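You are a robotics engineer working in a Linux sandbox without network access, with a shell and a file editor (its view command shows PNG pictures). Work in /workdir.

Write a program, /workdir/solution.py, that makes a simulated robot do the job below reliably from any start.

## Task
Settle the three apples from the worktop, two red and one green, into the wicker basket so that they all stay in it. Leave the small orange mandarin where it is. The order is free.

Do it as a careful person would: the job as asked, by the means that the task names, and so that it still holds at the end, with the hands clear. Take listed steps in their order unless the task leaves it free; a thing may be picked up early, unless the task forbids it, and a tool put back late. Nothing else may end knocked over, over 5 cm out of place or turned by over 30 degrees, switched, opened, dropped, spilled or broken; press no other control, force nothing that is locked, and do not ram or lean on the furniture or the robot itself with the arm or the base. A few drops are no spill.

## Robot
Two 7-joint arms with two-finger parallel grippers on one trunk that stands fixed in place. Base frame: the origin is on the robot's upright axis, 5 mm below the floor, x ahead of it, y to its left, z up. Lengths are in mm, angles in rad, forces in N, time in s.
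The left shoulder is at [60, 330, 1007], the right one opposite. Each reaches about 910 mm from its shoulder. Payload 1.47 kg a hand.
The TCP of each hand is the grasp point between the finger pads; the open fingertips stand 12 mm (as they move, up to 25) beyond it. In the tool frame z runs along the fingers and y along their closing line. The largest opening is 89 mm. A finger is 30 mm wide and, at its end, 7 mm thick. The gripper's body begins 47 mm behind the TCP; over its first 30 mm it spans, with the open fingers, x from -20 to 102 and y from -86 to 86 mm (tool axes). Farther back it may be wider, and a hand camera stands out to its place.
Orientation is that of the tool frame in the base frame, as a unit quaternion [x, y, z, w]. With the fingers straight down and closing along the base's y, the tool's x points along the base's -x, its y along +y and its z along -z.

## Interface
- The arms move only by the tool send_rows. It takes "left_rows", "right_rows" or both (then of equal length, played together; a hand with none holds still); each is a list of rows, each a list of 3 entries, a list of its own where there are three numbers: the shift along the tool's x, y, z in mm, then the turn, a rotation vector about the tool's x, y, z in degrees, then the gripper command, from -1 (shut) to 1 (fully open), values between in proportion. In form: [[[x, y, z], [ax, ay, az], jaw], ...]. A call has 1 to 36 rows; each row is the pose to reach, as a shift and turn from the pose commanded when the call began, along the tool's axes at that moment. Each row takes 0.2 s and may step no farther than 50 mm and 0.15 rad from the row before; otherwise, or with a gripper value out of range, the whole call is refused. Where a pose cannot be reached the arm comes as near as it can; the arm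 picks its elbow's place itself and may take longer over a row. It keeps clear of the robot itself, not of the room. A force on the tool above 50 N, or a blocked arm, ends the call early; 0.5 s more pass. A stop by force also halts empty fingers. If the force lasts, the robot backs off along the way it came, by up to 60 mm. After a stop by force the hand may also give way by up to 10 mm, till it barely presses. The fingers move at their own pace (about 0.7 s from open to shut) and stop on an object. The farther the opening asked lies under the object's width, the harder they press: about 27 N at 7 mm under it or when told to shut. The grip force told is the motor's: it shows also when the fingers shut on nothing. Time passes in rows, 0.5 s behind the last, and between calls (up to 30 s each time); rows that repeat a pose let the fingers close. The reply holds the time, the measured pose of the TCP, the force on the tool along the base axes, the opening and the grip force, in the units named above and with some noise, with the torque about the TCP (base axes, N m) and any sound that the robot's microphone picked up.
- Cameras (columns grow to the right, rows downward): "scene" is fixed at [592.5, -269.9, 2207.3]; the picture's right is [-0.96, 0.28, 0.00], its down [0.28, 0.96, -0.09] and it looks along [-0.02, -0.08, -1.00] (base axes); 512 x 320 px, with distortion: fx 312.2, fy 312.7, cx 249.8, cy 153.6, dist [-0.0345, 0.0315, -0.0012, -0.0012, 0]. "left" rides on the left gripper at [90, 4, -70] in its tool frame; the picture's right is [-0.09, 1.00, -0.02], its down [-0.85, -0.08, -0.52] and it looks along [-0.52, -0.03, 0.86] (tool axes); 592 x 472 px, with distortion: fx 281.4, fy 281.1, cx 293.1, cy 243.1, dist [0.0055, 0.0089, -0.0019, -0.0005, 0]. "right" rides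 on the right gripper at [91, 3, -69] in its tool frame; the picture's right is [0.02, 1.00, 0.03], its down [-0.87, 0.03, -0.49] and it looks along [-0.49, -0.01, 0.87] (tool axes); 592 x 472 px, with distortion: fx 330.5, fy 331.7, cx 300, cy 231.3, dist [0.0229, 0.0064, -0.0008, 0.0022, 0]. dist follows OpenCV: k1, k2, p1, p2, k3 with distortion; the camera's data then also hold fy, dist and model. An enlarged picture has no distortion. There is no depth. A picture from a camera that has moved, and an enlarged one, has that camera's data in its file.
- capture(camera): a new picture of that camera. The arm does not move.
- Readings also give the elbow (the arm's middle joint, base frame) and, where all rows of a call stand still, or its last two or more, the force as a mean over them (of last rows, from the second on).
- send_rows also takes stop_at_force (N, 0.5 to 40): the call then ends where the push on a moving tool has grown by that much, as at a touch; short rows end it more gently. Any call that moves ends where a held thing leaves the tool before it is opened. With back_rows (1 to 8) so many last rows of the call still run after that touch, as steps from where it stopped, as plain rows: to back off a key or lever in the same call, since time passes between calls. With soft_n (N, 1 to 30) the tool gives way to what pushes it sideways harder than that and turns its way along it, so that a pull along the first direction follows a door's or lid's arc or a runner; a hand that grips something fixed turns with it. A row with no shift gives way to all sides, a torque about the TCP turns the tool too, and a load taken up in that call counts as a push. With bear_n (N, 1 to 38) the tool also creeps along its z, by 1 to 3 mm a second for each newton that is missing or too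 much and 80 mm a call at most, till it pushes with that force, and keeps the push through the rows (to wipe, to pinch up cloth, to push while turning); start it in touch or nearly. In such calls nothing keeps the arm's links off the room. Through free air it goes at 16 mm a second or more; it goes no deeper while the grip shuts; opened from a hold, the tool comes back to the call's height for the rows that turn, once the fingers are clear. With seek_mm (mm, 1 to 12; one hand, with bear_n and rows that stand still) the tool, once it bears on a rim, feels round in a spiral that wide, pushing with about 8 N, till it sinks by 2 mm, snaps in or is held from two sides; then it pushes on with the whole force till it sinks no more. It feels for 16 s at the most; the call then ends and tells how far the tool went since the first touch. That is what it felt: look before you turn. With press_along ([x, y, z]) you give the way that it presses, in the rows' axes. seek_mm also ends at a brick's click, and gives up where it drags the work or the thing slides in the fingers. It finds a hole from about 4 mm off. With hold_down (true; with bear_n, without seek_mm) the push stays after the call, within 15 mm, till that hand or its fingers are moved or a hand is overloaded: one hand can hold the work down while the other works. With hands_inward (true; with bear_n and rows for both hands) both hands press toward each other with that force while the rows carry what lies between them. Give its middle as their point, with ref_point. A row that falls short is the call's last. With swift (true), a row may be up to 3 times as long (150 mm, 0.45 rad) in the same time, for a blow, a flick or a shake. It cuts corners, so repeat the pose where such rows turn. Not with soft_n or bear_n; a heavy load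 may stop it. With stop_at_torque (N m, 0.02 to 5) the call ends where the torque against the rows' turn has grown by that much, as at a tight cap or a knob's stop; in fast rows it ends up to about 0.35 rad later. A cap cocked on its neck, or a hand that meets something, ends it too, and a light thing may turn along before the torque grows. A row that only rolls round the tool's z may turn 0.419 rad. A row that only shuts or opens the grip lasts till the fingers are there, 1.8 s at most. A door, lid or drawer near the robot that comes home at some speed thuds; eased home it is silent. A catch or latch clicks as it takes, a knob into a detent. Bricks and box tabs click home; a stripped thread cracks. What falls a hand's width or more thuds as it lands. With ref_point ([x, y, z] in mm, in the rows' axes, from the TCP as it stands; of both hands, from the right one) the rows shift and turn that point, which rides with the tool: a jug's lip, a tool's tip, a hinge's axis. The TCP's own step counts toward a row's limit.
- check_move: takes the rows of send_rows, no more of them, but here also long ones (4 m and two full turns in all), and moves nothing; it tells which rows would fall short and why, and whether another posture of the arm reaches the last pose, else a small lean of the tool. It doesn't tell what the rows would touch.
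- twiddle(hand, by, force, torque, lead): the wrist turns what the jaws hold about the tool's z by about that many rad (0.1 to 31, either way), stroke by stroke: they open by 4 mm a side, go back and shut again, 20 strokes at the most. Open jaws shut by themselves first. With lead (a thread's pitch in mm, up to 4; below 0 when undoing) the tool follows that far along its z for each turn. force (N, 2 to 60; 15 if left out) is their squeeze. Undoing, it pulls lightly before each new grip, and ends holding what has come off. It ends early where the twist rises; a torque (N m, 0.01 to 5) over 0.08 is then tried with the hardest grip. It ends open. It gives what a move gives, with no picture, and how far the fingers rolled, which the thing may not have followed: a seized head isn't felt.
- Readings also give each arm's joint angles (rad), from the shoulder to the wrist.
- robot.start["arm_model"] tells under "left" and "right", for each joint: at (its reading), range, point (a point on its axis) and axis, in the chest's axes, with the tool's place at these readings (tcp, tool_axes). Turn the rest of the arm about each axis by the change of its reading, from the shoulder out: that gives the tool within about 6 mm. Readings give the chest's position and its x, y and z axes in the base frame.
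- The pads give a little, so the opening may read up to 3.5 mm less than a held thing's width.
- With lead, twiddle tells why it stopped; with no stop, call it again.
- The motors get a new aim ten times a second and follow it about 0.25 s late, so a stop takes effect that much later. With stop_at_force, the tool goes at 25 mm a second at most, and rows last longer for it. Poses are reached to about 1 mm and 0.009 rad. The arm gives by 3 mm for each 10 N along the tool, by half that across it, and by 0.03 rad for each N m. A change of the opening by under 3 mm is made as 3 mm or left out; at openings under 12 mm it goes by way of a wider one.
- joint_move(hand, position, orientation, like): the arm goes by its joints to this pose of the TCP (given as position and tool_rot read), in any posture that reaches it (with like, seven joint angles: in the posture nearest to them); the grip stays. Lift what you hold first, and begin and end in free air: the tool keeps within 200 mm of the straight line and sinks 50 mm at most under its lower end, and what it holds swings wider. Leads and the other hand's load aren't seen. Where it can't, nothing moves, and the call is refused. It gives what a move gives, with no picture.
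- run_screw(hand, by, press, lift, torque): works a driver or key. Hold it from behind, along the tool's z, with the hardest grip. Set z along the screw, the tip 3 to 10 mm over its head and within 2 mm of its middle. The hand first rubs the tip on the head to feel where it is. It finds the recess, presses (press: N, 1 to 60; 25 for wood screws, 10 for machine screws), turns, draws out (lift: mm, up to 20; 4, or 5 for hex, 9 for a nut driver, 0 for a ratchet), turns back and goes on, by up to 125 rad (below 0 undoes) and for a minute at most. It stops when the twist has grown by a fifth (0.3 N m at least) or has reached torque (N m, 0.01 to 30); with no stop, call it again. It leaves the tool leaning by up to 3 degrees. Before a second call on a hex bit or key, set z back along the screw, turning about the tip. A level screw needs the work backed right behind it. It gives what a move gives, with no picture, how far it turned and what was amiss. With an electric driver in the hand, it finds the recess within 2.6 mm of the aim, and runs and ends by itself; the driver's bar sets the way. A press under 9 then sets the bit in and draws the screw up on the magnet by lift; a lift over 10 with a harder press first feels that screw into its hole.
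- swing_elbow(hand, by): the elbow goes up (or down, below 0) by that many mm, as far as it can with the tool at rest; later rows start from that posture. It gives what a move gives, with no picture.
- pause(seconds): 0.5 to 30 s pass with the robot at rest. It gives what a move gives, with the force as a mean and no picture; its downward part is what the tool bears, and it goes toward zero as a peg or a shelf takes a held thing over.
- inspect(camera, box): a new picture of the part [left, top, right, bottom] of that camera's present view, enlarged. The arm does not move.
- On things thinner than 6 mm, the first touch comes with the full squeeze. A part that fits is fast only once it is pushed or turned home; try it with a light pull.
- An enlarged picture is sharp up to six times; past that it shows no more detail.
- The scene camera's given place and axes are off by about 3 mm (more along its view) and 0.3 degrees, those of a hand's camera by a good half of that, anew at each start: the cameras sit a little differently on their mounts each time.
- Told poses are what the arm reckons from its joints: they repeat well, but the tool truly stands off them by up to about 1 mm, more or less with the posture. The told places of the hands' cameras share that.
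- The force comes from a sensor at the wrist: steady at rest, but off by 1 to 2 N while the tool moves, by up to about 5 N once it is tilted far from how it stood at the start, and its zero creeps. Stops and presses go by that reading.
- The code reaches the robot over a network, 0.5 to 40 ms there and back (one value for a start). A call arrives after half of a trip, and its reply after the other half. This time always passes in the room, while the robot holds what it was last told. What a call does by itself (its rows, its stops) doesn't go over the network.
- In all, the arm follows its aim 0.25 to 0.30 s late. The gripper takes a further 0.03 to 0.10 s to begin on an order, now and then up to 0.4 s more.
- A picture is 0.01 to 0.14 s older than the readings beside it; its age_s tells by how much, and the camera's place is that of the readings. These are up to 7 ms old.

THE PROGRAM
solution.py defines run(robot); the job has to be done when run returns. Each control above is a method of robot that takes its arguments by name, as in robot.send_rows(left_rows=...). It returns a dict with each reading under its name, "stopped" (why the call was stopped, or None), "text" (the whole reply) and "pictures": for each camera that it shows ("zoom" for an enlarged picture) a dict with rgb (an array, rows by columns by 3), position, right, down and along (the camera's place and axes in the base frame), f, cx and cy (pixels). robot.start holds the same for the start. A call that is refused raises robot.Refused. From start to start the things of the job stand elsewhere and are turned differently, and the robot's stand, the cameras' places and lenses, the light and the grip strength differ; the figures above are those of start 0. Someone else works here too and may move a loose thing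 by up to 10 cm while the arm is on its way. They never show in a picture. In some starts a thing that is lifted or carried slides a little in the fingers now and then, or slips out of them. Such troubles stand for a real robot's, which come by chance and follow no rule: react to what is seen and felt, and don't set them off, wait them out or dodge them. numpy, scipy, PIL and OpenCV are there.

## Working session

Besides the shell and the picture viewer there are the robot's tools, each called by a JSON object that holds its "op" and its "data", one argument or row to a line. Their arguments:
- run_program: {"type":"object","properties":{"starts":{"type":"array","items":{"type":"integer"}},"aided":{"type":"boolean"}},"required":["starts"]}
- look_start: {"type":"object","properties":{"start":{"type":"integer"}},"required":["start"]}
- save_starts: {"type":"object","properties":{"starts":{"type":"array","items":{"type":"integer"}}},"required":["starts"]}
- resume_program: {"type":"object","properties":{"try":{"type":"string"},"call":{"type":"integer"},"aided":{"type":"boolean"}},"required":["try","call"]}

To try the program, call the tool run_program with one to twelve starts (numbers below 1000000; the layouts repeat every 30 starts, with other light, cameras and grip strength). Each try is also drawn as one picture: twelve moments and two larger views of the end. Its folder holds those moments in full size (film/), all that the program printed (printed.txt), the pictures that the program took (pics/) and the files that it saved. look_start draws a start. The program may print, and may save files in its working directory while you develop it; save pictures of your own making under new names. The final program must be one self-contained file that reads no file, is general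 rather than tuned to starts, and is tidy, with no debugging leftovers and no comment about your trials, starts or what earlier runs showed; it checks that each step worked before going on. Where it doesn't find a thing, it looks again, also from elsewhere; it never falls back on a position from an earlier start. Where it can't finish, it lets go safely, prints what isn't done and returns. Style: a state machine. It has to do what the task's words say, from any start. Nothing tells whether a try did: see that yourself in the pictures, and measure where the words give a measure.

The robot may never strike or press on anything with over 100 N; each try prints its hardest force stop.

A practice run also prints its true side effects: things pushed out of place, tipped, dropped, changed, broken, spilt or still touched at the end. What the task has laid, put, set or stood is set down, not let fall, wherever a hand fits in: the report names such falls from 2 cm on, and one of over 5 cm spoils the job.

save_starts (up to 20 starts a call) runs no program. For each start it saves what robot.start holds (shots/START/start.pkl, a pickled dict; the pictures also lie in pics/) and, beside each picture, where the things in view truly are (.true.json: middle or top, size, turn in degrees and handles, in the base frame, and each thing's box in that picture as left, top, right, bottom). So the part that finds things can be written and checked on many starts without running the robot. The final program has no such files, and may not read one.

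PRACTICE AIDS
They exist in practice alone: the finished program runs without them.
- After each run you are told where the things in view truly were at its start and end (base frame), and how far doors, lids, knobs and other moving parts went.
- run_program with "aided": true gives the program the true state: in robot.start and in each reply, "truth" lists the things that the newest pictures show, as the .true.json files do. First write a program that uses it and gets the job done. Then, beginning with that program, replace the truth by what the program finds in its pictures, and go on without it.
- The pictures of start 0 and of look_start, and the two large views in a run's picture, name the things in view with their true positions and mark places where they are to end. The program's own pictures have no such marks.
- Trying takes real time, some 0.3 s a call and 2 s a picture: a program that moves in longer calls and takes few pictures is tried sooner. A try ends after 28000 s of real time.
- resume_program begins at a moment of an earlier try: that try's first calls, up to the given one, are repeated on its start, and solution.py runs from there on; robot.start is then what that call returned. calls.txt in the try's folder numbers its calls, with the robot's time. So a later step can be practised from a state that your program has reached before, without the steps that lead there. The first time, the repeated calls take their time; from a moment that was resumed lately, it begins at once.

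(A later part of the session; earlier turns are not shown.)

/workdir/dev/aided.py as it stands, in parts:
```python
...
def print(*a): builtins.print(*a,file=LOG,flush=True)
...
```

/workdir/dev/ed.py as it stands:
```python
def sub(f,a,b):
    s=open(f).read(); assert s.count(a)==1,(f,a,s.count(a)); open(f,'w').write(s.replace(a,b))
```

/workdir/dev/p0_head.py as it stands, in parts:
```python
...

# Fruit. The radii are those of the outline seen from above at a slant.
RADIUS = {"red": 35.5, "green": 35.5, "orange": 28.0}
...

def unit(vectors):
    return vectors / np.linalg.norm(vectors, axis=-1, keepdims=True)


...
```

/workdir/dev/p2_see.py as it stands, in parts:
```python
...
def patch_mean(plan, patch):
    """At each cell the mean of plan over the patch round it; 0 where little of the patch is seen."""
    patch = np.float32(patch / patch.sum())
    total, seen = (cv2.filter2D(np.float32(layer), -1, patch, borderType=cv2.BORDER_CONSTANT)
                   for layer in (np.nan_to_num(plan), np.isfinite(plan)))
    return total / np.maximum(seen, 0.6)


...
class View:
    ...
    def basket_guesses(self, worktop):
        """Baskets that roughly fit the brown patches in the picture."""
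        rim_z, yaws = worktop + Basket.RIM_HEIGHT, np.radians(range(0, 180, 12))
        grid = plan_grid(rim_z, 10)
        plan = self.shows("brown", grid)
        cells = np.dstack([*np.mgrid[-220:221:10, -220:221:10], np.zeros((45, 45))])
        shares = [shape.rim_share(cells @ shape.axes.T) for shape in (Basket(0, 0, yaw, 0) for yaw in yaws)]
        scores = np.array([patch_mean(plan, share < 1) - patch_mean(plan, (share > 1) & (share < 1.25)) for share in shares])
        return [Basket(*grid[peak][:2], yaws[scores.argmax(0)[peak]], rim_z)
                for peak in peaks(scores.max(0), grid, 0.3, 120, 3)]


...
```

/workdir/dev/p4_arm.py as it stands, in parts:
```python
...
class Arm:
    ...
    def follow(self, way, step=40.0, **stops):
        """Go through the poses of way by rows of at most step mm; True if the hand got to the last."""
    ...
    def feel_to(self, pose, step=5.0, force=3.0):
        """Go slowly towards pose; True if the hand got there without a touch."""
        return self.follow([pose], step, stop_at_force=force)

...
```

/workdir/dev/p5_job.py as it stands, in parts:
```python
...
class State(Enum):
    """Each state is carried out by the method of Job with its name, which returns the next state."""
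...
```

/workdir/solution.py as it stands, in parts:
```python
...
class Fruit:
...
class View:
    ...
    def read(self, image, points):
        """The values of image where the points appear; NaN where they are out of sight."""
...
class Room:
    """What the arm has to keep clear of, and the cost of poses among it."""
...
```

```bash
cd /workdir && cat dev/p3_plan.py dev/p4_arm.py
```

```text
# ---------------------------------------------------------------- hand poses

def mirrored(spheres):
    return np.array(sorted({(x, side * y, z, r) for x, y, z, r in spheres for side in (1, -1)}), float)


# The open hand as spheres (x, y, z, radius) in the tool frame.
HAND = mirrored([
    (9, 48, 7, 7), (-9, 48, 7, 7), (8, 50, -8, 8), (-8, 50, -8, 8),         # fingers
    (7, 52, -24, 10), (-7, 52, -24, 10), (0, 55, -38, 14),
    (0, 70, -53, 10), (0, 78, -68, 10), (0, 63, -78, 10),                   # knuckles
    (0, 0, -70, 25), (0, 30, -70, 25), (0, 22, -100, 33), (0, 12, -135, 39),  # body
    (-45, 7, -91, 14), (-45, 7, -109, 14),
    (95, 0, -81, 21), (70, 0, -100, 10), (50, 0, -114, 10),                 # camera
    (0, 0, -172, 43), (0, 0, -215, 43), (0, 0, -252, 43)])                  # last link


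def hand_shape(opening):
    """The hand's spheres with the fingers at that opening."""
    spheres = HAND.copy()
    spheres[:, 1] -= np.sign(HAND[:, 1]) * ramp(HAND[:, 2], -80, -35) * (FULL_OPENING - opening) / 2
    return spheres


@dataclass
class Pose:
    """Place and axes (as columns) of the tool; both may hold many poses at once."""
    place: np.ndarray
    axes: np.ndarray

    def __getitem__(self, index):
        return Pose(self.place[index], self.axes[index])

    def shifted(self, shift):
        return Pose(self.place + shift, self.axes)

    def backed(self, distance):
        return self.shifted(-np.asarray(distance)[..., None] * self.axes[..., 2])

    def to_base(self, points):
        return self.place[..., None, :] + points @ np.swapaxes(self.axes, -1, -2)

    def turn_to(self, other):
        return Rotation.from_matrix(self.axes.T @ other.axes).as_rotvec()

    def towards(self, other, shares):
        turns = Rotation.from_rotvec(np.outer(shares, self.turn_to(other))).as_matrix()
        return Pose(self.place + np.outer(shares, other.place - self.place), self.axes @ turns)


def hand_pose(place, lean, swing=0.0, roll=0.0):
    """Fingers down and leaning away from the shoulder, camera on the far side.

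    swing turns the way of the lean and roll turns the tool about its own z (degrees).
    """
    place = np.asarray(place, float)
    out = place - SHOULDER
    heading = np.degrees(np.arctan2(out[..., 1], out[..., 0])) + swing
    angles = np.stack(np.broadcast_arrays(heading, 180.0 - lean, 180.0 + roll), -1)
    axes = Rotation.from_euler("ZYZ", angles.reshape(-1, 3), degrees=True).as_matrix()
    return Pose(place, axes.reshape(*angles.shape, 3))


def arm_shape(poses):
    """Wrist point and forearm direction of the arm with its elbow up."""
    along = poses.axes[..., 2]
    forearm = unit((poses.place - SHOULDER) * [1, 1, 0])
    for _ in range(3):
        aside = unit(forearm - (forearm * along).sum(-1, keepdims=True) * along)
        wrist = poses.place - WRIST_BEHIND * along - WRIST_ASIDE * aside
        out = wrist - SHOULDER
        span = np.linalg.norm(out, axis=-1, keepdims=True)
        at_wrist = np.arccos(np.clip((FOREARM ** 2 + span ** 2 - UPPER_ARM ** 2) / (2 * FOREARM * span), -1, 1))
        pitch = np.arcsin(out[..., 2:] / span) - at_wrist - FOREARM_KINK
        forearm = unit(out * [1, 1, 0]) * np.cos(pitch) + UP * np.sin(pitch)
    return wrist, forearm


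@dataclass
class Room:
    """What the arm has to keep clear of, and the cost of poses among it."""
    worktop: float
    basket: Basket = None
    fruit: list = field(default_factory=list)

    TOO_COSTLY = 1000.0

    @property
    def missing(self):
        """The apples, by colour, that aren't known to lie in the basket."""
        return WANTED - Counter(fruit.colour for fruit in self.fruit if self.basket.holds(fruit.centre))

    @property
    def loose_apples(self):
        return [fruit for fruit in self.fruit if fruit.colour in self.missing and not self.basket.holds(fruit.centre)]

    def note_fruit(self, view):
        """Bring the fruit up to date; what the view can't show is remembered."""
        seen = view.fruit(self.worktop, self.basket)
        for old in self.fruit:
            hidden = self.basket.distance(np.linspace(view.origin, old.centre, 60)).min() < 8
            if all(new.distance(old.centre) > 45 for new in seen) and (hidden or not view.lacks(old)):
                seen.append(old)
        self.fruit = seen

    def note_basket(self, view):
        """Bring the place of the basket and its contents up to date; False if the view doesn't show it."""
        old = self.basket
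        for guess in view.basket_guesses(self.worktop) + [old]:
            yaw = old.yaw + np.arctan(np.tan(guess.yaw - old.yaw))
            new, _ = fit_basket([view], replace(old, x=guess.x, y=guess.y, yaw=yaw), measured=True)
            if new:
                for fruit in self.fruit:
                    if old.holds(fruit.centre):
                        fruit.centre = new.to_base(old.to_local(fruit.centre))
                self.basket = new
                return True
        return False

    def cupboard_distance(self, points):
        """Distance to the space that the wall cupboard and its door may take up."""
        x, y, height = points[..., 0], points[..., 1], points[..., 2] - self.worktop
        end = max(CUPBOARD_END, self.basket.y + 235) if self.basket else CUPBOARD_END
        door_front = CUPBOARD_FRONT - DOOR_SWING * np.maximum(0, y - end)
        body = np.hypot(shortfall(x, CUPBOARD_FRONT), shortfall(height, CUPBOARD_HEADROOM))
        door = np.hypot(shortfall(x, door_front), shortfall(height, DOOR_HEADROOM))
        return np.hypot(np.minimum(body, door), shortfall(y, end))

    def thing_distance(self, points):
        gap = self.basket.distance(points) if self.basket else np.full(points.shape[:-1], np.inf)
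        for fruit in self.fruit:
            gap = np.minimum(gap, fruit.distance(points) - RADIUS[fruit.colour] - 4)
        return gap

    def penalty(self, spare, wanted, weight):
        return weight * (shortfall(spare, wanted) / wanted) ** 2 + self.TOO_COSTLY * (spare < 0)

    def nearness_penalty(self, gap, margin):
        return self.penalty(gap + MODEL_SLACK, margin + MODEL_SLACK, 150)

    def cost(self, poses, margin, ground, holding=False):
        """Zero for easy poses with room to spare, TOO_COSTLY or more for impossible ones."""
        spheres = hand_shape(2 * APPLE_BOUND if holding else FULL_OPENING)
        hand, radii = poses.to_base(spheres[:, :3]), spheres[:, 3]
        wrist, forearm = arm_shape(poses)
        arm = wrist[..., None, :] - np.array([[0], [100], [200], [300]]) * forearm[..., None, :]
        things = np.minimum((self.thing_distance(hand) - radii).min(-1), self.thing_distance(wrist) - 65)
        load = self.thing_distance(poses.place) - APPLE_BOUND if holding else margin
        cupboard = np.minimum((self.cupboard_distance(hand) - radii).min(-1),
                              self.cupboard_distance(arm).min(-1) - 55)
        over_ground = (hand[..., 2] - radii).min(-1) - ground
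        spare_reach = UPPER_ARM + FOREARM - 6 - np.linalg.norm(wrist - SHOULDER, axis=-1)
        spare_bend = np.degrees(np.arccos((forearm * poses.axes[..., 2]).sum(-1))) - 14
        return (self.nearness_penalty(things, margin) + self.nearness_penalty(load, 0.8 * margin)
                + self.penalty(cupboard, 20, 100) + self.penalty(over_ground, 8, 50)
                + self.penalty(spare_reach, 15, 20) + self.penalty(spare_bend, 32, 60))

    def travel_cost(self, poses, holding):
        return self.cost(poses, 30, self.worktop + LOW_CLUTTER, holding)

    def route(self, start, goal, holding):
        """The poses of a short, clear way from start to goal."""
        x, y, height = choices((450, 550), (-100, -250, -400, -550), (140, CARRY_HEIGHT))
        nodes = [start, goal, *hand_pose(np.c_[x, y, self.worktop + height], 28)]
        for end in (start, goal):
            inward = unit((SHOULDER - end.place) * [1, 1, 0])
            nodes += [end.shifted(60 * UP), end.shifted(140 * UP), end.shifted(100 * inward + 20 * UP)]
        costs = np.zeros((len(nodes), len(nodes)))
        for (i, a), (j, b) in combinations(enumerate(nodes), 2):
            length = np.linalg.norm(b.place - a.place) + 100 * np.linalg.norm(a.turn_to(b))
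            between = a.towards(b, np.linspace(0, 1, 3 + int(length / 25)))
            costs[i, j] = 30 + length + self.travel_cost(between, holding).sum()
            if (i, j) == (0, 1) and costs[i, j] < length + 60:
                return [goal]
        following = dijkstra(costs, directed=False, indices=1, return_predecessors=True)[1]
        way = [following[0]]
        while way[-1] != 1:
            way.append(following[way[-1]])
        return [nodes[i] for i in way]

    def viewpoint(self, target, swing=0.0, holding=False):
        """A pose from which the hand camera looks steeply down on target, clear of the fingers."""
        heights = (CARRY_HEIGHT, CARRY_HEIGHT + 20) if holding else (200, 240, 280, 320, 350)
        height, lean, turn = choices(heights, range(30, 71, 5), (swing, swing / 2, 0))
        poses = hand_pose(np.tile(target, (len(lean), 1)), lean, turn)
        sight = poses.axes @ CLEAR_SIGHT
        camera = poses.axes @ HAND_CAMERA
        distance = (target[2] - self.worktop - height - camera[:, 2]) / sight[:, 2]
        poses = poses.shifted(-distance[:, None] * sight - camera)
        cramped = shortfall(np.linalg.norm((poses.place - SHOULDER)[:, :2], axis=1), 340)
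        cost = self.travel_cost(poses, holding) + np.abs(lean - 38) + 0.3 * np.abs(turn - swing) + cramped
        return poses[np.argmin(cost + (0.1 if holding else -0.1) * height)]

    def clutter_cost(self, poses, views):
        """Grows with the low space round hand and wrist that no view shows to be empty."""
        centres = np.concatenate([poses.to_base(HAND[:, :3]), arm_shape(poses)[0][:, None]], 1)
        around = np.array([[1, 0, 0], [-1, 0, 0], [0, 1, 0], [0, -1, 0]]) - 0.3 * UP
        points = centres[:, :, None] + (np.r_[HAND[:, 3], 65] + 10)[:, None, None] * around
        doubtful = ~np.any([view.sees_past(points) for view in views], 0)
        return (doubtful & (points[..., 2] < self.worktop + TALL_CLUTTER)).sum((1, 2)) * 2.0

    def grasp(self, apple, views, present=None, failed=()):
        """The best pose round the apple, or None if the hand can't get there."""
        lean, swing, roll = choices(range(0, 73, 8), range(-90, 91, 15), range(-90, 91, 30))
        keep = (np.abs(swing - roll) <= 105) & ((lean > 0) | (roll == 0))
        lean, swing, roll = lean[keep], swing[keep], roll[keep]
        poses = hand_pose(np.tile(apple.centre, (len(lean), 1)), lean, swing, roll)
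        ground = apple.centre[2] - MIDDLE[apple.colour]
        rest = replace(self, fruit=[fruit for fruit in self.fruit if fruit is not apple])
        cost = np.max([rest.cost(poses.backed(back), 20, ground) for back in np.linspace(0, STAND_OFF, 5)], 0)
        cost += 0.4 * np.abs(lean - 12) + 0.1 * np.abs(swing) + 0.2 * np.abs(roll)
        cost += self.clutter_cost(poses, views)
        if present is not None:
            cost += 15 * (np.linalg.norm(present.turn_to(poses), axis=1) > 0.1)
        for pose in failed:
            cost += 150 * shortfall(np.linalg.norm(pose.turn_to(poses), axis=1), 0.7)
        return poses[np.argmin(cost)] if cost.min() < self.TOO_COSTLY else None

    def ways_in(self, spots, styles, stem):
        """Entry poses, end poses and costs of straight ways down to spots in the basket.

        A style holds the hand's lean, swing and heading at the end, the slant of the way
        as a share of that lean, and the further lean at the entry.
        """
        lean, swing, heading, slant, further = np.moveaxis(styles, -1, 0)
        ends = hand_pose(np.broadcast_to(spots, (*lean.shape, 3)), lean, swing, swing - heading)
        tipped = np.degrees(np.arccos(np.clip((ends.axes @ stem)[..., 2], -1, 1)))
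        back = ends.axes[..., 2] / ends.axes[..., 2:, 2] - UP
        rise = self.basket.rim_z + APPLE_BOUND + 25 - HOVER - ends.place[..., 2:]
        costs = [self.cost(ends, BASKET_MARGIN, self.basket.floor_z, holding=True)]
        for share in (0.05, 0.16, 0.3, 0.45, 0.6, 0.8, 1.0):
            entries = hand_pose(ends.place, lean + share * further, swing, swing - heading)
            entries = entries.shifted(HOVER * UP + share * rise * (UP + slant[..., None] * back))
            costs.append(self.cost(entries, BASKET_MARGIN, self.basket.floor_z, holding=True))
        dislike = 0.4 * tipped + 0.03 * np.abs(heading) + 0.05 * np.abs(swing)
        return entries, ends, np.max(costs, 0) + 0.3 * np.mean(costs, 0) + dislike

    def improved(self, spots, styles, stem, tries):
        """The styles after some rounds in which each gives way to the best of its near variants."""
        low, high = STYLE_RANGE
        chance = np.random.default_rng(0)
        for spread in np.geomspace(0.2, 0.03, 7):
            variants = np.clip(chance.normal(styles, spread * (high - low), (tries, *styles.shape)), low, high)
            variants[0] = styles
            styles = variants[self.ways_in(spots, variants, stem)[2].argmin(0), np.arange(len(styles))]
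        return styles

    def free_spots(self):
        """The lowest places along the basket's wall where another apple can lie."""
        u, v = choices(range(-88, 89, 11), range(-44, 45, 11))
        spots = self.basket.to_base(np.c_[u, v, np.full(len(u), Basket.FLOOR_HEIGHT)]) + RADIUS["red"] * UP
        nearest = np.min([fruit.distance(spots) for fruit in self.fruit], 0, initial=np.inf)
        spots[:, 2] += np.sqrt(shortfall(nearest ** 2, (2 * APPLE_BOUND - 4) ** 2))
        from_wall = self.basket.distance(spots) - APPLE_BOUND
        spots = spots[(from_wall > 3) & (from_wall < 32)]
        return spots[spots[:, 2] < spots[:, 2].min() + 5]

    def set_down(self, stem, still_to_come, failed=()):
        """Entry and end pose for the held apple that leave room for those still to come, or None.

        stem is the apple's upward direction in the tool frame.
        """
        spots = self.free_spots()
        number, heading = choices(range(len(spots)), (-75, -25, 25, 75)).astype(int)
        styles = self.improved(spots[number], np.array([[20, 0, turn, 0.3, 4] for turn in heading]), stem, 9)
        _, ends, cost = self.ways_in(spots[number], styles, stem)
        for place in failed:
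            cost += 4 * shortfall(np.linalg.norm((ends.place - place)[:, :2], axis=1), 50)

        # hindrance[s, w]: what an apple lying at spot s adds to the cost of way w.
        fingers = hand_shape(2 * APPLE_BOUND)[HAND[:, 2] > -60]
        low = np.vstack([fingers, [0, 0, 0, APPLE_BOUND - 4]])
        gaps = np.linalg.norm(ends.to_base(low[:, :3]) - spots[:, None, None], axis=-1) - low[:, 3] - APPLE_BOUND
        hindrance = self.nearness_penalty(gaps.min(-1), BASKET_MARGIN)
        later = np.zeros(len(spots))
        if still_to_come == 1:
            later = (cost + hindrance).min(1)
        elif still_to_come > 1:
            third = (cost + hindrance[:, None] + hindrance).min(2)
            later = (cost + hindrance + third[:, number]).min(1)
        best = number[np.argmin(cost + np.minimum(later[number], 0.9 * self.TOO_COSTLY))]

        styles = self.improved(spots[best], styles[number == best], stem, 50)
        entries, ends, cost = self.ways_in(spots[best], styles, stem)
        return (entries[cost.argmin()], ends[cost.argmin()]) if cost.min() < self.TOO_COSTLY else None


# ---------------------------------------------------------------- moves

class Arm:
    """Moves of one hand in the base frame, and its latest readings."""
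    MOST_ROWS = 36

    def __init__(self, robot, hand):
        self.robot, self.hand = robot, hand
        self.reading = robot.start
        self.jaw = 1.0

    @property
    def pose(self):
        return Pose(np.array(self.reading[f"{self.hand}_position"], float),
                    Rotation.from_quat(self.reading[f"{self.hand}_tool_rot"]).as_matrix())

    @property
    def opening(self):
        return self.reading[f"{self.hand}_width"]

    @property
    def holding(self):
        return self.jaw < 0 and APPLE_WIDTHS[0] < self.opening < APPLE_WIDTHS[1]

    @property
    def twisted(self):
        """True if the forearm or, with an empty hand, the upper arm has rolled far from the elbow-up posture."""
        joints = self.reading[f"{self.hand}_joint angles"]
        return abs(joints[4]) > 1.7 or (abs(joints[2]) > 1.2 and not self.holding)

    def is_at(self, pose):
        here = self.pose
        return np.linalg.norm(here.place - pose.place) < 8 and np.linalg.norm(here.turn_to(pose)) < 0.07

    def send(self, rows, **stops):
        self.reading = self.robot.send_rows(**{f"{self.hand}_rows": rows}, **stops)

    def follow(self, way, step=40.0, **stops):
        """Go through the poses of way by rows of at most step mm; True if the hand got to the last."""
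        poses, last = [], self.pose
        for goal in way:
            count = max(np.linalg.norm(goal.place - last.place) / step, np.linalg.norm(last.turn_to(goal)) / 0.12)
            strides = np.ones(int(count) + 1)
            if not stops:
                strides = np.r_[0.4, strides, 0.4]
            poses += last.towards(goal, np.cumsum(strides) / strides.sum())
            last = goal
        poses.append(last)
        base = self.pose
        for first in range(0, len(poses), self.MOST_ROWS):
            part = poses[first:first + self.MOST_ROWS]
            self.send([[((pose.place - base.place) @ base.axes).tolist(),
                        np.degrees(base.turn_to(pose)).tolist(), self.jaw] for pose in part], **stops)
            base = part[-1]
            if self.reading["stopped"] or not self.is_at(base):
                return False
        return True

    def feel_to(self, pose, step=5.0, force=3.0):
        """Go slowly towards pose; True if the hand got there without a touch."""
        return self.follow([pose], step, stop_at_force=force)

    def set_opening(self, width):
        self.jaw = float(np.clip(2 * width / FULL_OPENING - 1, -1, 1))
        self.send([[[0, 0, 0], [0, 0, 0], self.jaw]] * 3)

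    def raise_elbow(self):
        """Swing the elbow back up if it has drifted to one side."""
        wrist, forearm = arm_shape(self.pose)
        highest = wrist[2] - FOREARM * np.sin(np.arcsin(forearm[2]) + FOREARM_KINK)
        sunk = highest - self.reading[f"{self.hand}_elbow"][2]
        if sunk > 25:
            try:
                self.reading = self.robot.swing_elbow(hand=self.hand, by=float(sunk))
            except self.robot.Refused as refusal:
                print(f"The elbow stays where it is: {refusal}")

    def reposture(self, pose):
        """Go to pose by the joints, with the elbow up and the wrist unflipped."""
        self.reading = self.robot.joint_move(
            hand=self.hand, position=pose.place.tolist(), like=[0, -0.7, 0, 2.0, 0, 1.4, 0],
            orientation=Rotation.from_matrix(pose.axes).as_quat().tolist())

    def wait(self, seconds):
        self.reading = self.robot.pause(seconds=seconds)


class Eye:
    """The camera on an arm's hand."""

    def __init__(self, arm):
        self.arm, self.white, self.offset = arm, None, np.zeros(2)

    def look(self):
        arm = self.arm
        picture = arm.robot.capture(camera=arm.hand)["pictures"][arm.hand]
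        if self.white is None:
            self.white = white_of(picture)
        spheres = hand_shape(arm.opening)[HAND[:, 2] > -70]
        if arm.holding:
            spheres = np.vstack([spheres, [0, 0, 0, APPLE_BOUND]])
        return View(picture, self.white, self.offset, np.c_[arm.pose.to_base(spheres[:, :3]), spheres[:, 3] + 4])
```

```bash
cd /workdir && cat dev/p5_job.py; cat dev/mk.sh
```

```text
# ---------------------------------------------------------------- state machine

class State(Enum):
    """Each state is carried out by the method of Job with its name, which returns the next state."""
    GET_READY = auto()
    FIND_BASKET = auto()
    MEASURE_BASKET = auto()
    FIND_APPLE = auto()
    APPROACH = auto()
    GRIP = auto()
    CARRY = auto()
    SET_DOWN = auto()
    LET_GO = auto()
    CHECK_BASKET = auto()
    RECOVER = auto()
    GIVE_UP = auto()
    WITHDRAW = auto()
    END = auto()


class Interrupted(Exception):
    """A move through free air was stopped, or the apple left the hand on the way."""


class Job:
    MOST_VISITS = 20

    def __init__(self, robot):
        self.robot = robot
        self.arm = Arm(robot, "right")
        self.eye = Eye(self.arm)
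        self.room = Room(USUAL_WORKTOP)
        self.measured = self.wary = False
        self.views = []
        self.apple = self.grasp = self.way_out = None
        self.failed_grasps, self.failed_spots = [], []

    def run(self):
        state, visits = State.GET_READY, Counter()
        while state is not State.END:
            visits[state] += 1
            if visits[state] > self.MOST_VISITS:
                state = State.GIVE_UP
            try:
                state = getattr(self, state.name.lower())()
            except (Interrupted, self.robot.Refused) as trouble:
                print(f"{state.name}: {trouble}")
                state = State.END if state in (State.GIVE_UP, State.WITHDRAW) else State.RECOVER
        missing = ", ".join(f"{count} {colour}" for colour, count in self.room.missing.items())
        print(f"Not done. Apples not seen in the basket: {missing}." if missing
              else "All three apples are seen lying in the basket.")

    def travel(self, goal):
        """Go to goal by a clear way, feeling along it once something was met; False if the arm falls short."""
        arm, holding = self.arm, self.arm.holding
        if not arm.is_at(goal):
            stops = {"stop_at_force": BUMP} if self.wary else {}
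            arm.follow(self.room.route(arm.pose, goal, holding), 30 if holding else 40, **stops)
            if holding and not arm.holding:
                raise Interrupted("the apple has left the hand")
            if arm.reading["stopped"]:
                self.wary = True
                raise Interrupted(arm.reading["stopped"])
            arm.raise_elbow()
        return arm.is_at(goal)

    def untwist(self):
        if self.arm.twisted:
            self.travel(hand_pose(READY, 25))
            self.arm.reposture(hand_pose(READY, 25))

    def look_at(self, place, height, swing=0.0):
        target = np.array([place[0], place[1], self.room.worktop + height])
        self.travel(self.room.viewpoint(target, swing, self.arm.holding))
        return self.eye.look()

    def survey(self, view):
        self.views = self.views[-3:] + [view]
        self.room.note_fruit(view)

    def keep_track(self, view):
        """Find the chosen apple anew; False if it is gone from near its place."""
        self.survey(view)
        near = [apple for apple in self.room.loose_apples if apple.distance(self.apple.centre) < 30]
        if near:
            self.apple = near[0]
        return bool(near)

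    def basket_places(self):
        """Where to look for the basket: where it was, where the scene camera hints at, then all over."""
        if self.room.basket:
            yield self.room.basket.foot
        picture = self.robot.capture(camera="scene")["pictures"]["scene"]
        for guess in View(picture, white_of(picture)).basket_guesses(self.room.worktop)[:1]:
            yield guess.foot
        yield from LOOKOUTS

    def look_into_basket(self, swing=0.0):
        """Look from right above at the basket and what it holds; False if it isn't found."""
        room = self.room
        for place in self.basket_places():
            for _ in range(3):
                view = self.look_at(place, BASKET_MIDDLE, swing)
                if not room.note_basket(view):
                    break
                if np.linalg.norm(room.basket.foot[:2] - place[:2]) < 25:
                    room.note_fruit(view)
                    return True
                place, self.failed_spots = room.basket.foot, []
        print("The basket is nowhere to be seen.")
        return False

    def lower_to(self, end):
        """Lower the held apple till it touches; how far above end that was, or None without a touch."""
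        arm = self.arm
        if arm.feel_to(end.shifted(HOVER * UP)):
            arm.feel_to(end.shifted(-2 * HOVER * UP), step=2)
        return arm.pose.place[2] - end.place[2] if arm.reading["stopped"] else None

    def get_ready(self):
        left = Arm(self.robot, "left")
        if not left.follow([Pose(np.array([*LEFT_PARKED, left.pose.place[2]]), left.pose.axes)]):
            print("The left arm didn't get all the way aside.")
        self.arm.reposture(hand_pose(READY, 25))
        return State.FIND_BASKET

    def find_basket(self):
        for place in self.basket_places():
            view = self.look_at(place, BASKET_MIDDLE)
            for guess in view.basket_guesses(self.room.worktop):
                basket, _ = fit_basket([view], guess)
                if basket:
                    self.room.basket = basket
                    return State.MEASURE_BASKET
        print("The basket is nowhere to be seen.")
        return State.GIVE_UP

    def measure_basket(self):
        """Three views tell the basket's size, the worktop's height and how the camera sits."""
        rough = self.room.basket
        views = [self.look_at(rough.to_base([along, 0, 0]), BASKET_MIDDLE, swing)
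                 for along, swing in ((0, -30), (-60, 30), (60, 30))]
        basket, offset = fit_basket(views, rough)
        if not basket:
            return State.FIND_BASKET
        basket.handle_sides = handle_sides(views, basket)
        self.room, self.eye.offset, self.measured = Room(basket.foot[2], basket), offset, True
        return State.FIND_APPLE

    def find_apple(self):
        """Choose the nearest loose apple, searching the worktop if need be, and look it over."""
        room = self.room
        self.untwist()
        places = list(LOOKOUTS) if self.apple is None else [self.apple.centre, *LOOKOUTS]
        while places and len(room.loose_apples) < sum(room.missing.values()):
            self.survey(self.look_at(places.pop(0), MIDDLE["red"]))
        in_reach = [apple for apple in room.loose_apples if room.grasp(apple, self.views)]
        if not in_reach:
            print("No further apple is to be seen within reach.")
            return State.GIVE_UP
        self.apple, self.grasp = min(in_reach, key=lambda apple: apple.distance(SHOULDER)), None
        return State.APPROACH if self.keep_track(self.look_at(self.apple.centre, MIDDLE["red"])) else State.FIND_APPLE

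    def approach(self):
        """Stand off the apple and look again, till it lies where the hand aims."""
        self.grasp = self.room.grasp(self.apple, self.views, self.grasp, self.failed_grasps)
        if self.grasp is None:
            return State.FIND_APPLE
        if not self.travel(self.grasp.backed(STAND_OFF)):
            self.failed_grasps.append(self.grasp)
            return State.FIND_APPLE
        if not self.keep_track(self.eye.look()):
            return State.FIND_APPLE
        return State.GRIP if self.apple.distance(self.grasp.place) < 12 else State.APPROACH

    def grip(self):
        arm = self.arm
        self.grasp = grasp = Pose(self.apple.centre, self.grasp.axes)
        if not arm.follow([grasp.backed(STAND_OFF / 2), grasp], 5, stop_at_force=TOUCH):
            self.failed_grasps.append(grasp)
        elif not self.eye.look().lacks(self.apple):
            arm.set_opening(0)
        if not arm.holding:
            arm.set_opening(FULL_OPENING)
            arm.follow([grasp.backed(STAND_OFF)], 25)
            return State.FIND_APPLE
        self.room.fruit.remove(self.apple)
        self.failed_grasps, self.failed_spots = [], []
        lifted = arm.follow([grasp.shifted(20 * UP), grasp.backed(STAND_OFF)], 25)
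        return State.CARRY if lifted and arm.holding else State.RECOVER

    def carry(self):
        self.untwist()
        return State.SET_DOWN if self.look_into_basket() else State.GIVE_UP

    def set_down(self):
        """Lower the apple onto a free spot; a touch well above that spot calls for another."""
        room, arm = self.room, self.arm
        plan = room.set_down(UP @ self.grasp.axes, sum(room.missing.values()) - 1, self.failed_spots)
        if plan is None:
            print("The hand can't reach a free place in the basket.")
            return State.GIVE_UP
        entry, end = plan
        if self.travel(entry) and not self.eye.look().contradicts(room.basket):
            early = self.lower_to(end)
            hover = end.shifted(HOVER * UP)
            self.way_out = [hover, entry] if arm.pose.place[2] < hover.place[2] else [entry]
            if not arm.holding or (early is not None and early < 15 + 5 * min(len(self.failed_spots), 4)):
                return State.LET_GO
            arm.follow(self.way_out, 12)
        self.failed_spots.append(end.place)
        return State.CARRY if arm.holding else State.RECOVER

    def let_go(self):
        arm = self.arm
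        if arm.holding:
            arm.set_opening(arm.opening + 10)
        if not arm.follow(self.way_out, 12):
            return State.RECOVER
        arm.set_opening(FULL_OPENING)
        self.apple = None
        return State.CHECK_BASKET

    def check_basket(self):
        """Count the apples in the basket, from further sides if one is unaccounted for."""
        room = self.room
        for swing in (0, 30, -30):
            if not self.look_into_basket(swing):
                return State.GIVE_UP
            if len(room.loose_apples) >= sum(room.missing.values()):
                break
        return State.FIND_APPLE if room.missing else State.WITHDRAW

    def recover(self):
        """Let things come to rest, then go on from what the hand holds."""
        self.arm.wait(1.5)
        if self.arm.holding:
            return State.CARRY
        self.arm.set_opening(FULL_OPENING)
        return State.CHECK_BASKET if self.measured else State.FIND_BASKET

    def give_up(self):
        """Put a held apple back where it lay."""
        arm = self.arm
        if arm.holding:
            self.travel(self.grasp.backed(STAND_OFF))
            self.lower_to(self.grasp)
            arm.set_opening(FULL_OPENING)
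            arm.follow([self.grasp.backed(STAND_OFF)], 25)
        return State.WITHDRAW

    def withdraw(self):
        self.travel(hand_pose(READY, 25))
        return State.END


def run(robot):
    Job(robot).run()
cd /workdir/dev; cat p0_head.py p1_things.py p2_see.py p3_plan.py p4_arm.py p5_job.py $1 > ../solution.py; python3 -m py_compile ../solution.py; wc -l ../solution.py
```

```bash
cd /workdir/dev && python3 - <<'EOF'
from ed import sub
s=open('p0_head.py').read()
a=s.index('# Fruit. The radii'); b=s.index('\n\ndef unit')
new='''# Fruit: radius of the outline seen from above at a slant, and height of the middle over its support.
RADIUS = {"red": 35.5, "green": 35.5, "orange": 28.0}
MIDDLE = {"red": 32.0, "green": 32.0, "orange": 22.0}
APPLE_BOUND = 40.0                          # radius of a sphere that holds any apple
APPLE_WIDTHS = (55.0, 83.0)                 # openings at which the shut fingers hold an apple

# Kitchen. Heights count from the worktop, whose usual height only seeds its measurement.
USUAL_WORKTOP = 910.0
WORK_AREA = ((300.0, 1000.0), (-1000.0, 300.0))
LOOKOUTS = ((540, -180), (720, -100), (760, -400), (520, -460), (660, -650), (520, -780), (540, 80))
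CUPBOARD_FRONT, CUPBOARD_END, CUPBOARD_HEADROOM = 625.0, -345.0, 375.0
DOOR_HEADROOM, DOOR_SWING = 425.0, 0.45
BOARD, LOW_CLUTTER, BASKET_MIDDLE, TALL_CLUTTER = 8.0, 55.0, 100.0, 170.0

# Right arm and hand.
SHOULDER = np.array([60.0, -330.0, 1007.0])
UPPER_ARM, FOREARM, FOREARM_KINK = 297.7, 351.2, 0.2225
WRIST_BEHIND, WRIST_ASIDE = 247.0, 76.0
FULL_OPENING = 88.8
HAND_CAMERA = np.array([90.0, 0.0, -70.0])  # tool frame
CLEAR_SIGHT = np.array([-0.31, 0.0, 0.95])  # a line of sight that passes the fingers, tool frame

# Moves.
READY, LEFT_PARKED = (370.0, -330.0, 1230.0), (260.0, 330.0)
STAND_OFF = 110.0                           # length of the straight approach to an apple
CARRY_HEIGHT = 270.0
HOVER = 12.0                                # the last stretch of a set-down, straight down and slow
TOUCH, BUMP = 3.0, 10.0                     # forces (N) that end a feeling move and a wary travel
BASKET_MARGIN = 18.0                        # room wanted round the hand inside the basket
MODEL_SLACK = 5.0                           # how much larger than life the shapes are drawn
STYLE_RANGE = np.array([[0, -75, -100, -0.3, 0], [45, 75, 100, 1.3, 16]])  # see Room.ways_in
'''
open('p0_head.py','w').write(s[:a]+new+s[b:])
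sub('p4_arm.py','''    def feel_to(self, pose, step=5.0, force=3.0):
        """Go slowly towards pose; True if the hand got there without a touch."""
        return self.follow([pose], step, stop_at_force=force)''','''    def feel_to(self, pose, step=5.0):
        """Go slowly towards pose; True if the hand got there without a touch."""
        return self.follow([pose], step, stop_at_force=TOUCH)''')
sub('p5_job.py','''                state = State.END if state in (State.GIVE_UP, State.WITHDRAW) else State.RECOVER
''','''                if state not in (State.GIVE_UP, State.WITHDRAW):
                    state = State.RECOVER
                elif visits[state] >= self.LAST_EFFORTS:
                    state = State.END
''')
sub('p5_job.py','''            visits[state] += 1
            if visits[state] > self.MOST_VISITS:
                state = State.GIVE_UP
''','''            if visits[state] >= self.MOST_VISITS:
                state = State.GIVE_UP
            visits[state] += 1
''')
sub('p5_job.py','''    MOST_VISITS = 20
''','''    MOST_VISITS, LAST_EFFORTS = 20, 3
''')
EOF
sh mk.sh; cd ..; python3 -m pyflakes solution.py 2>&1 | head; awk 'length>120{print FILENAME": "FNR": "length}' solution.py
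python3 - <<'EOF'
import re
s=open('/workdir/solution.py').read()
names=set(re.findall(r'\b[A-Z][A-Z_]{2,}\b',s))|set(re.findall(r'def (\w+)',s))
for n in sorted(names):
    if len(re.findall(r'\b'+n+r'\b',s))<2: print('once:',n)
EOF
python3 dev/summ.py 020 | head -60
```

```text
1032 ../solution.py
python3.13: No module named pyflakes
solution.py: 341: 125
once: BORDER_CONSTANT
once: ZYZ
once: __getitem__
once: carry
once: check_basket
once: find_apple
once: find_basket
once: get_ready
once: give_up
once: grip
once: let_go
once: measure_basket
once: recover
once: withdraw
020_start60 n38 early [19, 19, 3, -3] jm 1 el 0 chk 7 off [-1.6 -0.3] h (1,) Berr -0.5 0.5 z 3.5 sc 0.003 yaw 0.4 hs 1 [1,1,0]>[5,1,20]>[5,0,20] [-1,1,1] [1,2,1]>[1,0,1] [-1,2,-1] [0,1,0]>[-1,1,0]
020_start61 n37 early [5, -2, 8] jm 1 el 0 chk 6 off [0.3 1.2] h (-1,) Berr -1.9 -0.3 z 1.9 sc -0.001 yaw -0.3 hs -1 [3,-1,-1] [3,0,0]>[3,1,0] [0,0,-1] [2,-1,-2]>[1,1,-2] [0,1,1]>[-5,-1,2]
020_start62 n25 early [52, None, 4] jm 2 el 4 chk 3 off [-0.6  2.6] h (-1,) Berr -0.5 -1.2 z -0.9 sc 0.003 yaw 0.4 hs -1 [4,-1,-2]>[2,1,-3] [3,-1,-3]>[-4,1,4] [0,0,-3]>[-1,0,-3]
020_start63 n31 early [3, -2, 5] jm 2 el 3 chk 3 off [ 0.6 -0.2] h (-1,) Berr -1.3 -0.4 z 3.3 sc -0.002 yaw 0.8 hs -1 [2,-1,1]>[1,1,2] [0,-1,0]>[0,0,1] [0,-2,2]>[-1,-1,3]
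020_start64 n25 early [2, 5, 5] jm 1 el 0 chk 3 off [ 1.1 -0.4] h (-1,) Berr -0.7 -1.4 z 3.8 sc -0.005 yaw 1.5 hs -1 [1,-1,1]>[2,0,2] [-2,0,1]>[-2,0,3] [-3,-1,2]>[-3,-1,1]
020_start65 n31 early [5, 3, 4] jm 1 el 0 chk 3 off [ 0.4 -0.5] h (1,) Berr -19.3 -39.1 z 5.2 sc -0.002 yaw 0.2 hs 1 [0,0,3]>[-1,-1,5]>[0,0,5] [-2,2,2]>[-3,1,3]>[-3,0,3] [-1,1,3]>[-8,0,5]>[-8,-1,5]
```

```bash
cd /workdir/dev && python3 - <<'EOF'
from ed import sub
sub('p2_see.py','''        scores = np.array([patch_mean(plan, share < 1) - patch_mean(plan, (share > 1) & (share < 1.25)) for share in shares])
''','''        scores = np.array([patch_mean(plan, share < 1) - patch_mean(plan, (share > 1) & (share < 1.25))
                           for share in shares])
''')
EOF
sh mk.sh; cd ..; awk 'length>120{print FILENAME": "FNR": "length}' solution.py; grep -n -B3 -A1 '^# ------' solution.py | head -50; cat dev/spy.py
```

```text
1033 ../solution.py
75-    return np.array(list(product(*ranges)), float).T
76-
77-
78:# ---------------------------------------------------------------- things
79-
--
159-        return gap * self.scale
160-
161-
162:# ---------------------------------------------------------------- pictures
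163-
--
379-    return tuple(shown) or (1, -1)
380-
381-
382:# ---------------------------------------------------------------- hand poses
383-
--
666-        return (entries[cost.argmin()], ends[cost.argmin()]) if cost.min() < self.TOO_COSTLY else None
667-
668-
669:# ---------------------------------------------------------------- moves
670-
--
770-        return View(picture, self.white, self.offset, np.c_[arm.pose.to_base(spheres[:, :3]), spheres[:, 3] + 4])
771-
772-
773:# ---------------------------------------------------------------- state machine
774-


# ---- development wrapper
import pickle,builtins,time,traceback
def fault(*a): pass
def run(robot):
    LOG=open('log.txt','w'); data=[]; T0=time.process_time()
    def P(*a): builtins.print(*a,file=LOG,flush=True)
    def tr(r): return ' '.join(f"{t['name'][:1]}{[int(x) for x in t['centre']]}" for t in r.get('truth',[]) if t['name'] in('apple','wicker basket'))
    class Spy:
        Refused=robot.Refused; start=robot.start
        def __getattr__(s,name):
            def call(**k):
                fault(name,k,job,cur[0],seq)
                r=getattr(robot,name)(**k)
                if name=='capture':
                    a=job.arm
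                    data.append(dict(tag=cur[0],pic=r['pictures'][k['camera']],truth=r.get('truth'),place=a.pose.place,axes=a.pose.axes,opening=a.opening,holding=a.holding,offset=job.eye.offset,basket=job.room.basket and vars(job.room.basket).copy()))
                    P('    pic',len(data)-1,k['camera'],tr(r))
                else:
                    P(f"    {r['t']:.1f}",name,k.get('stop_at_force',''),np.round(r['right_position']).astype(int).tolist(),'w',r['right_width'],'F',r['right_contact_force'],'J',np.round(r['right_joint angles'],1).tolist(),('STOP '+r['stopped'][:100]) if r['stopped'] else '',tr(r) if cur[0] in('let_go','set_down','grip','recover') else '')
                return r
            return call
    job=Job(Spy()); cur=['']
    def wrap(n):
        f=getattr(job,n)
        def g(*a):
            if not a: cur[0]=n; P(n.upper())
            out=f(*a); b=job.room.basket
            if a: P('  EARLY',out,'spot',b.to_local(a[0].place).round())
            elif b: P('  ->',out.name,'B',np.round([b.x,b.y,np.degrees(b.yaw),b.foot[2]],1).tolist(),round(b.scale,3),b.handle_sides,[(f.colour[0],f.centre.round().astype(int).tolist()) for f in job.room.fruit],job.eye.offset.round(1) if n=='measure_basket' else '')
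            if not a: seq.append(n)
            return out
        setattr(job,n,g)
    seq=[]
    for s in State:
        if s is not State.END: wrap(s.name.lower())
    wrap('lower_to')
    try: job.run()
    except Exception: P(traceback.format_exc()); raise
    finally:
        pickle.dump(data,open('data.pkl','wb'))
        builtins.print(len(seq),'states',job.arm.reading['t'],'cpu',round(time.process_time()-T0))
```

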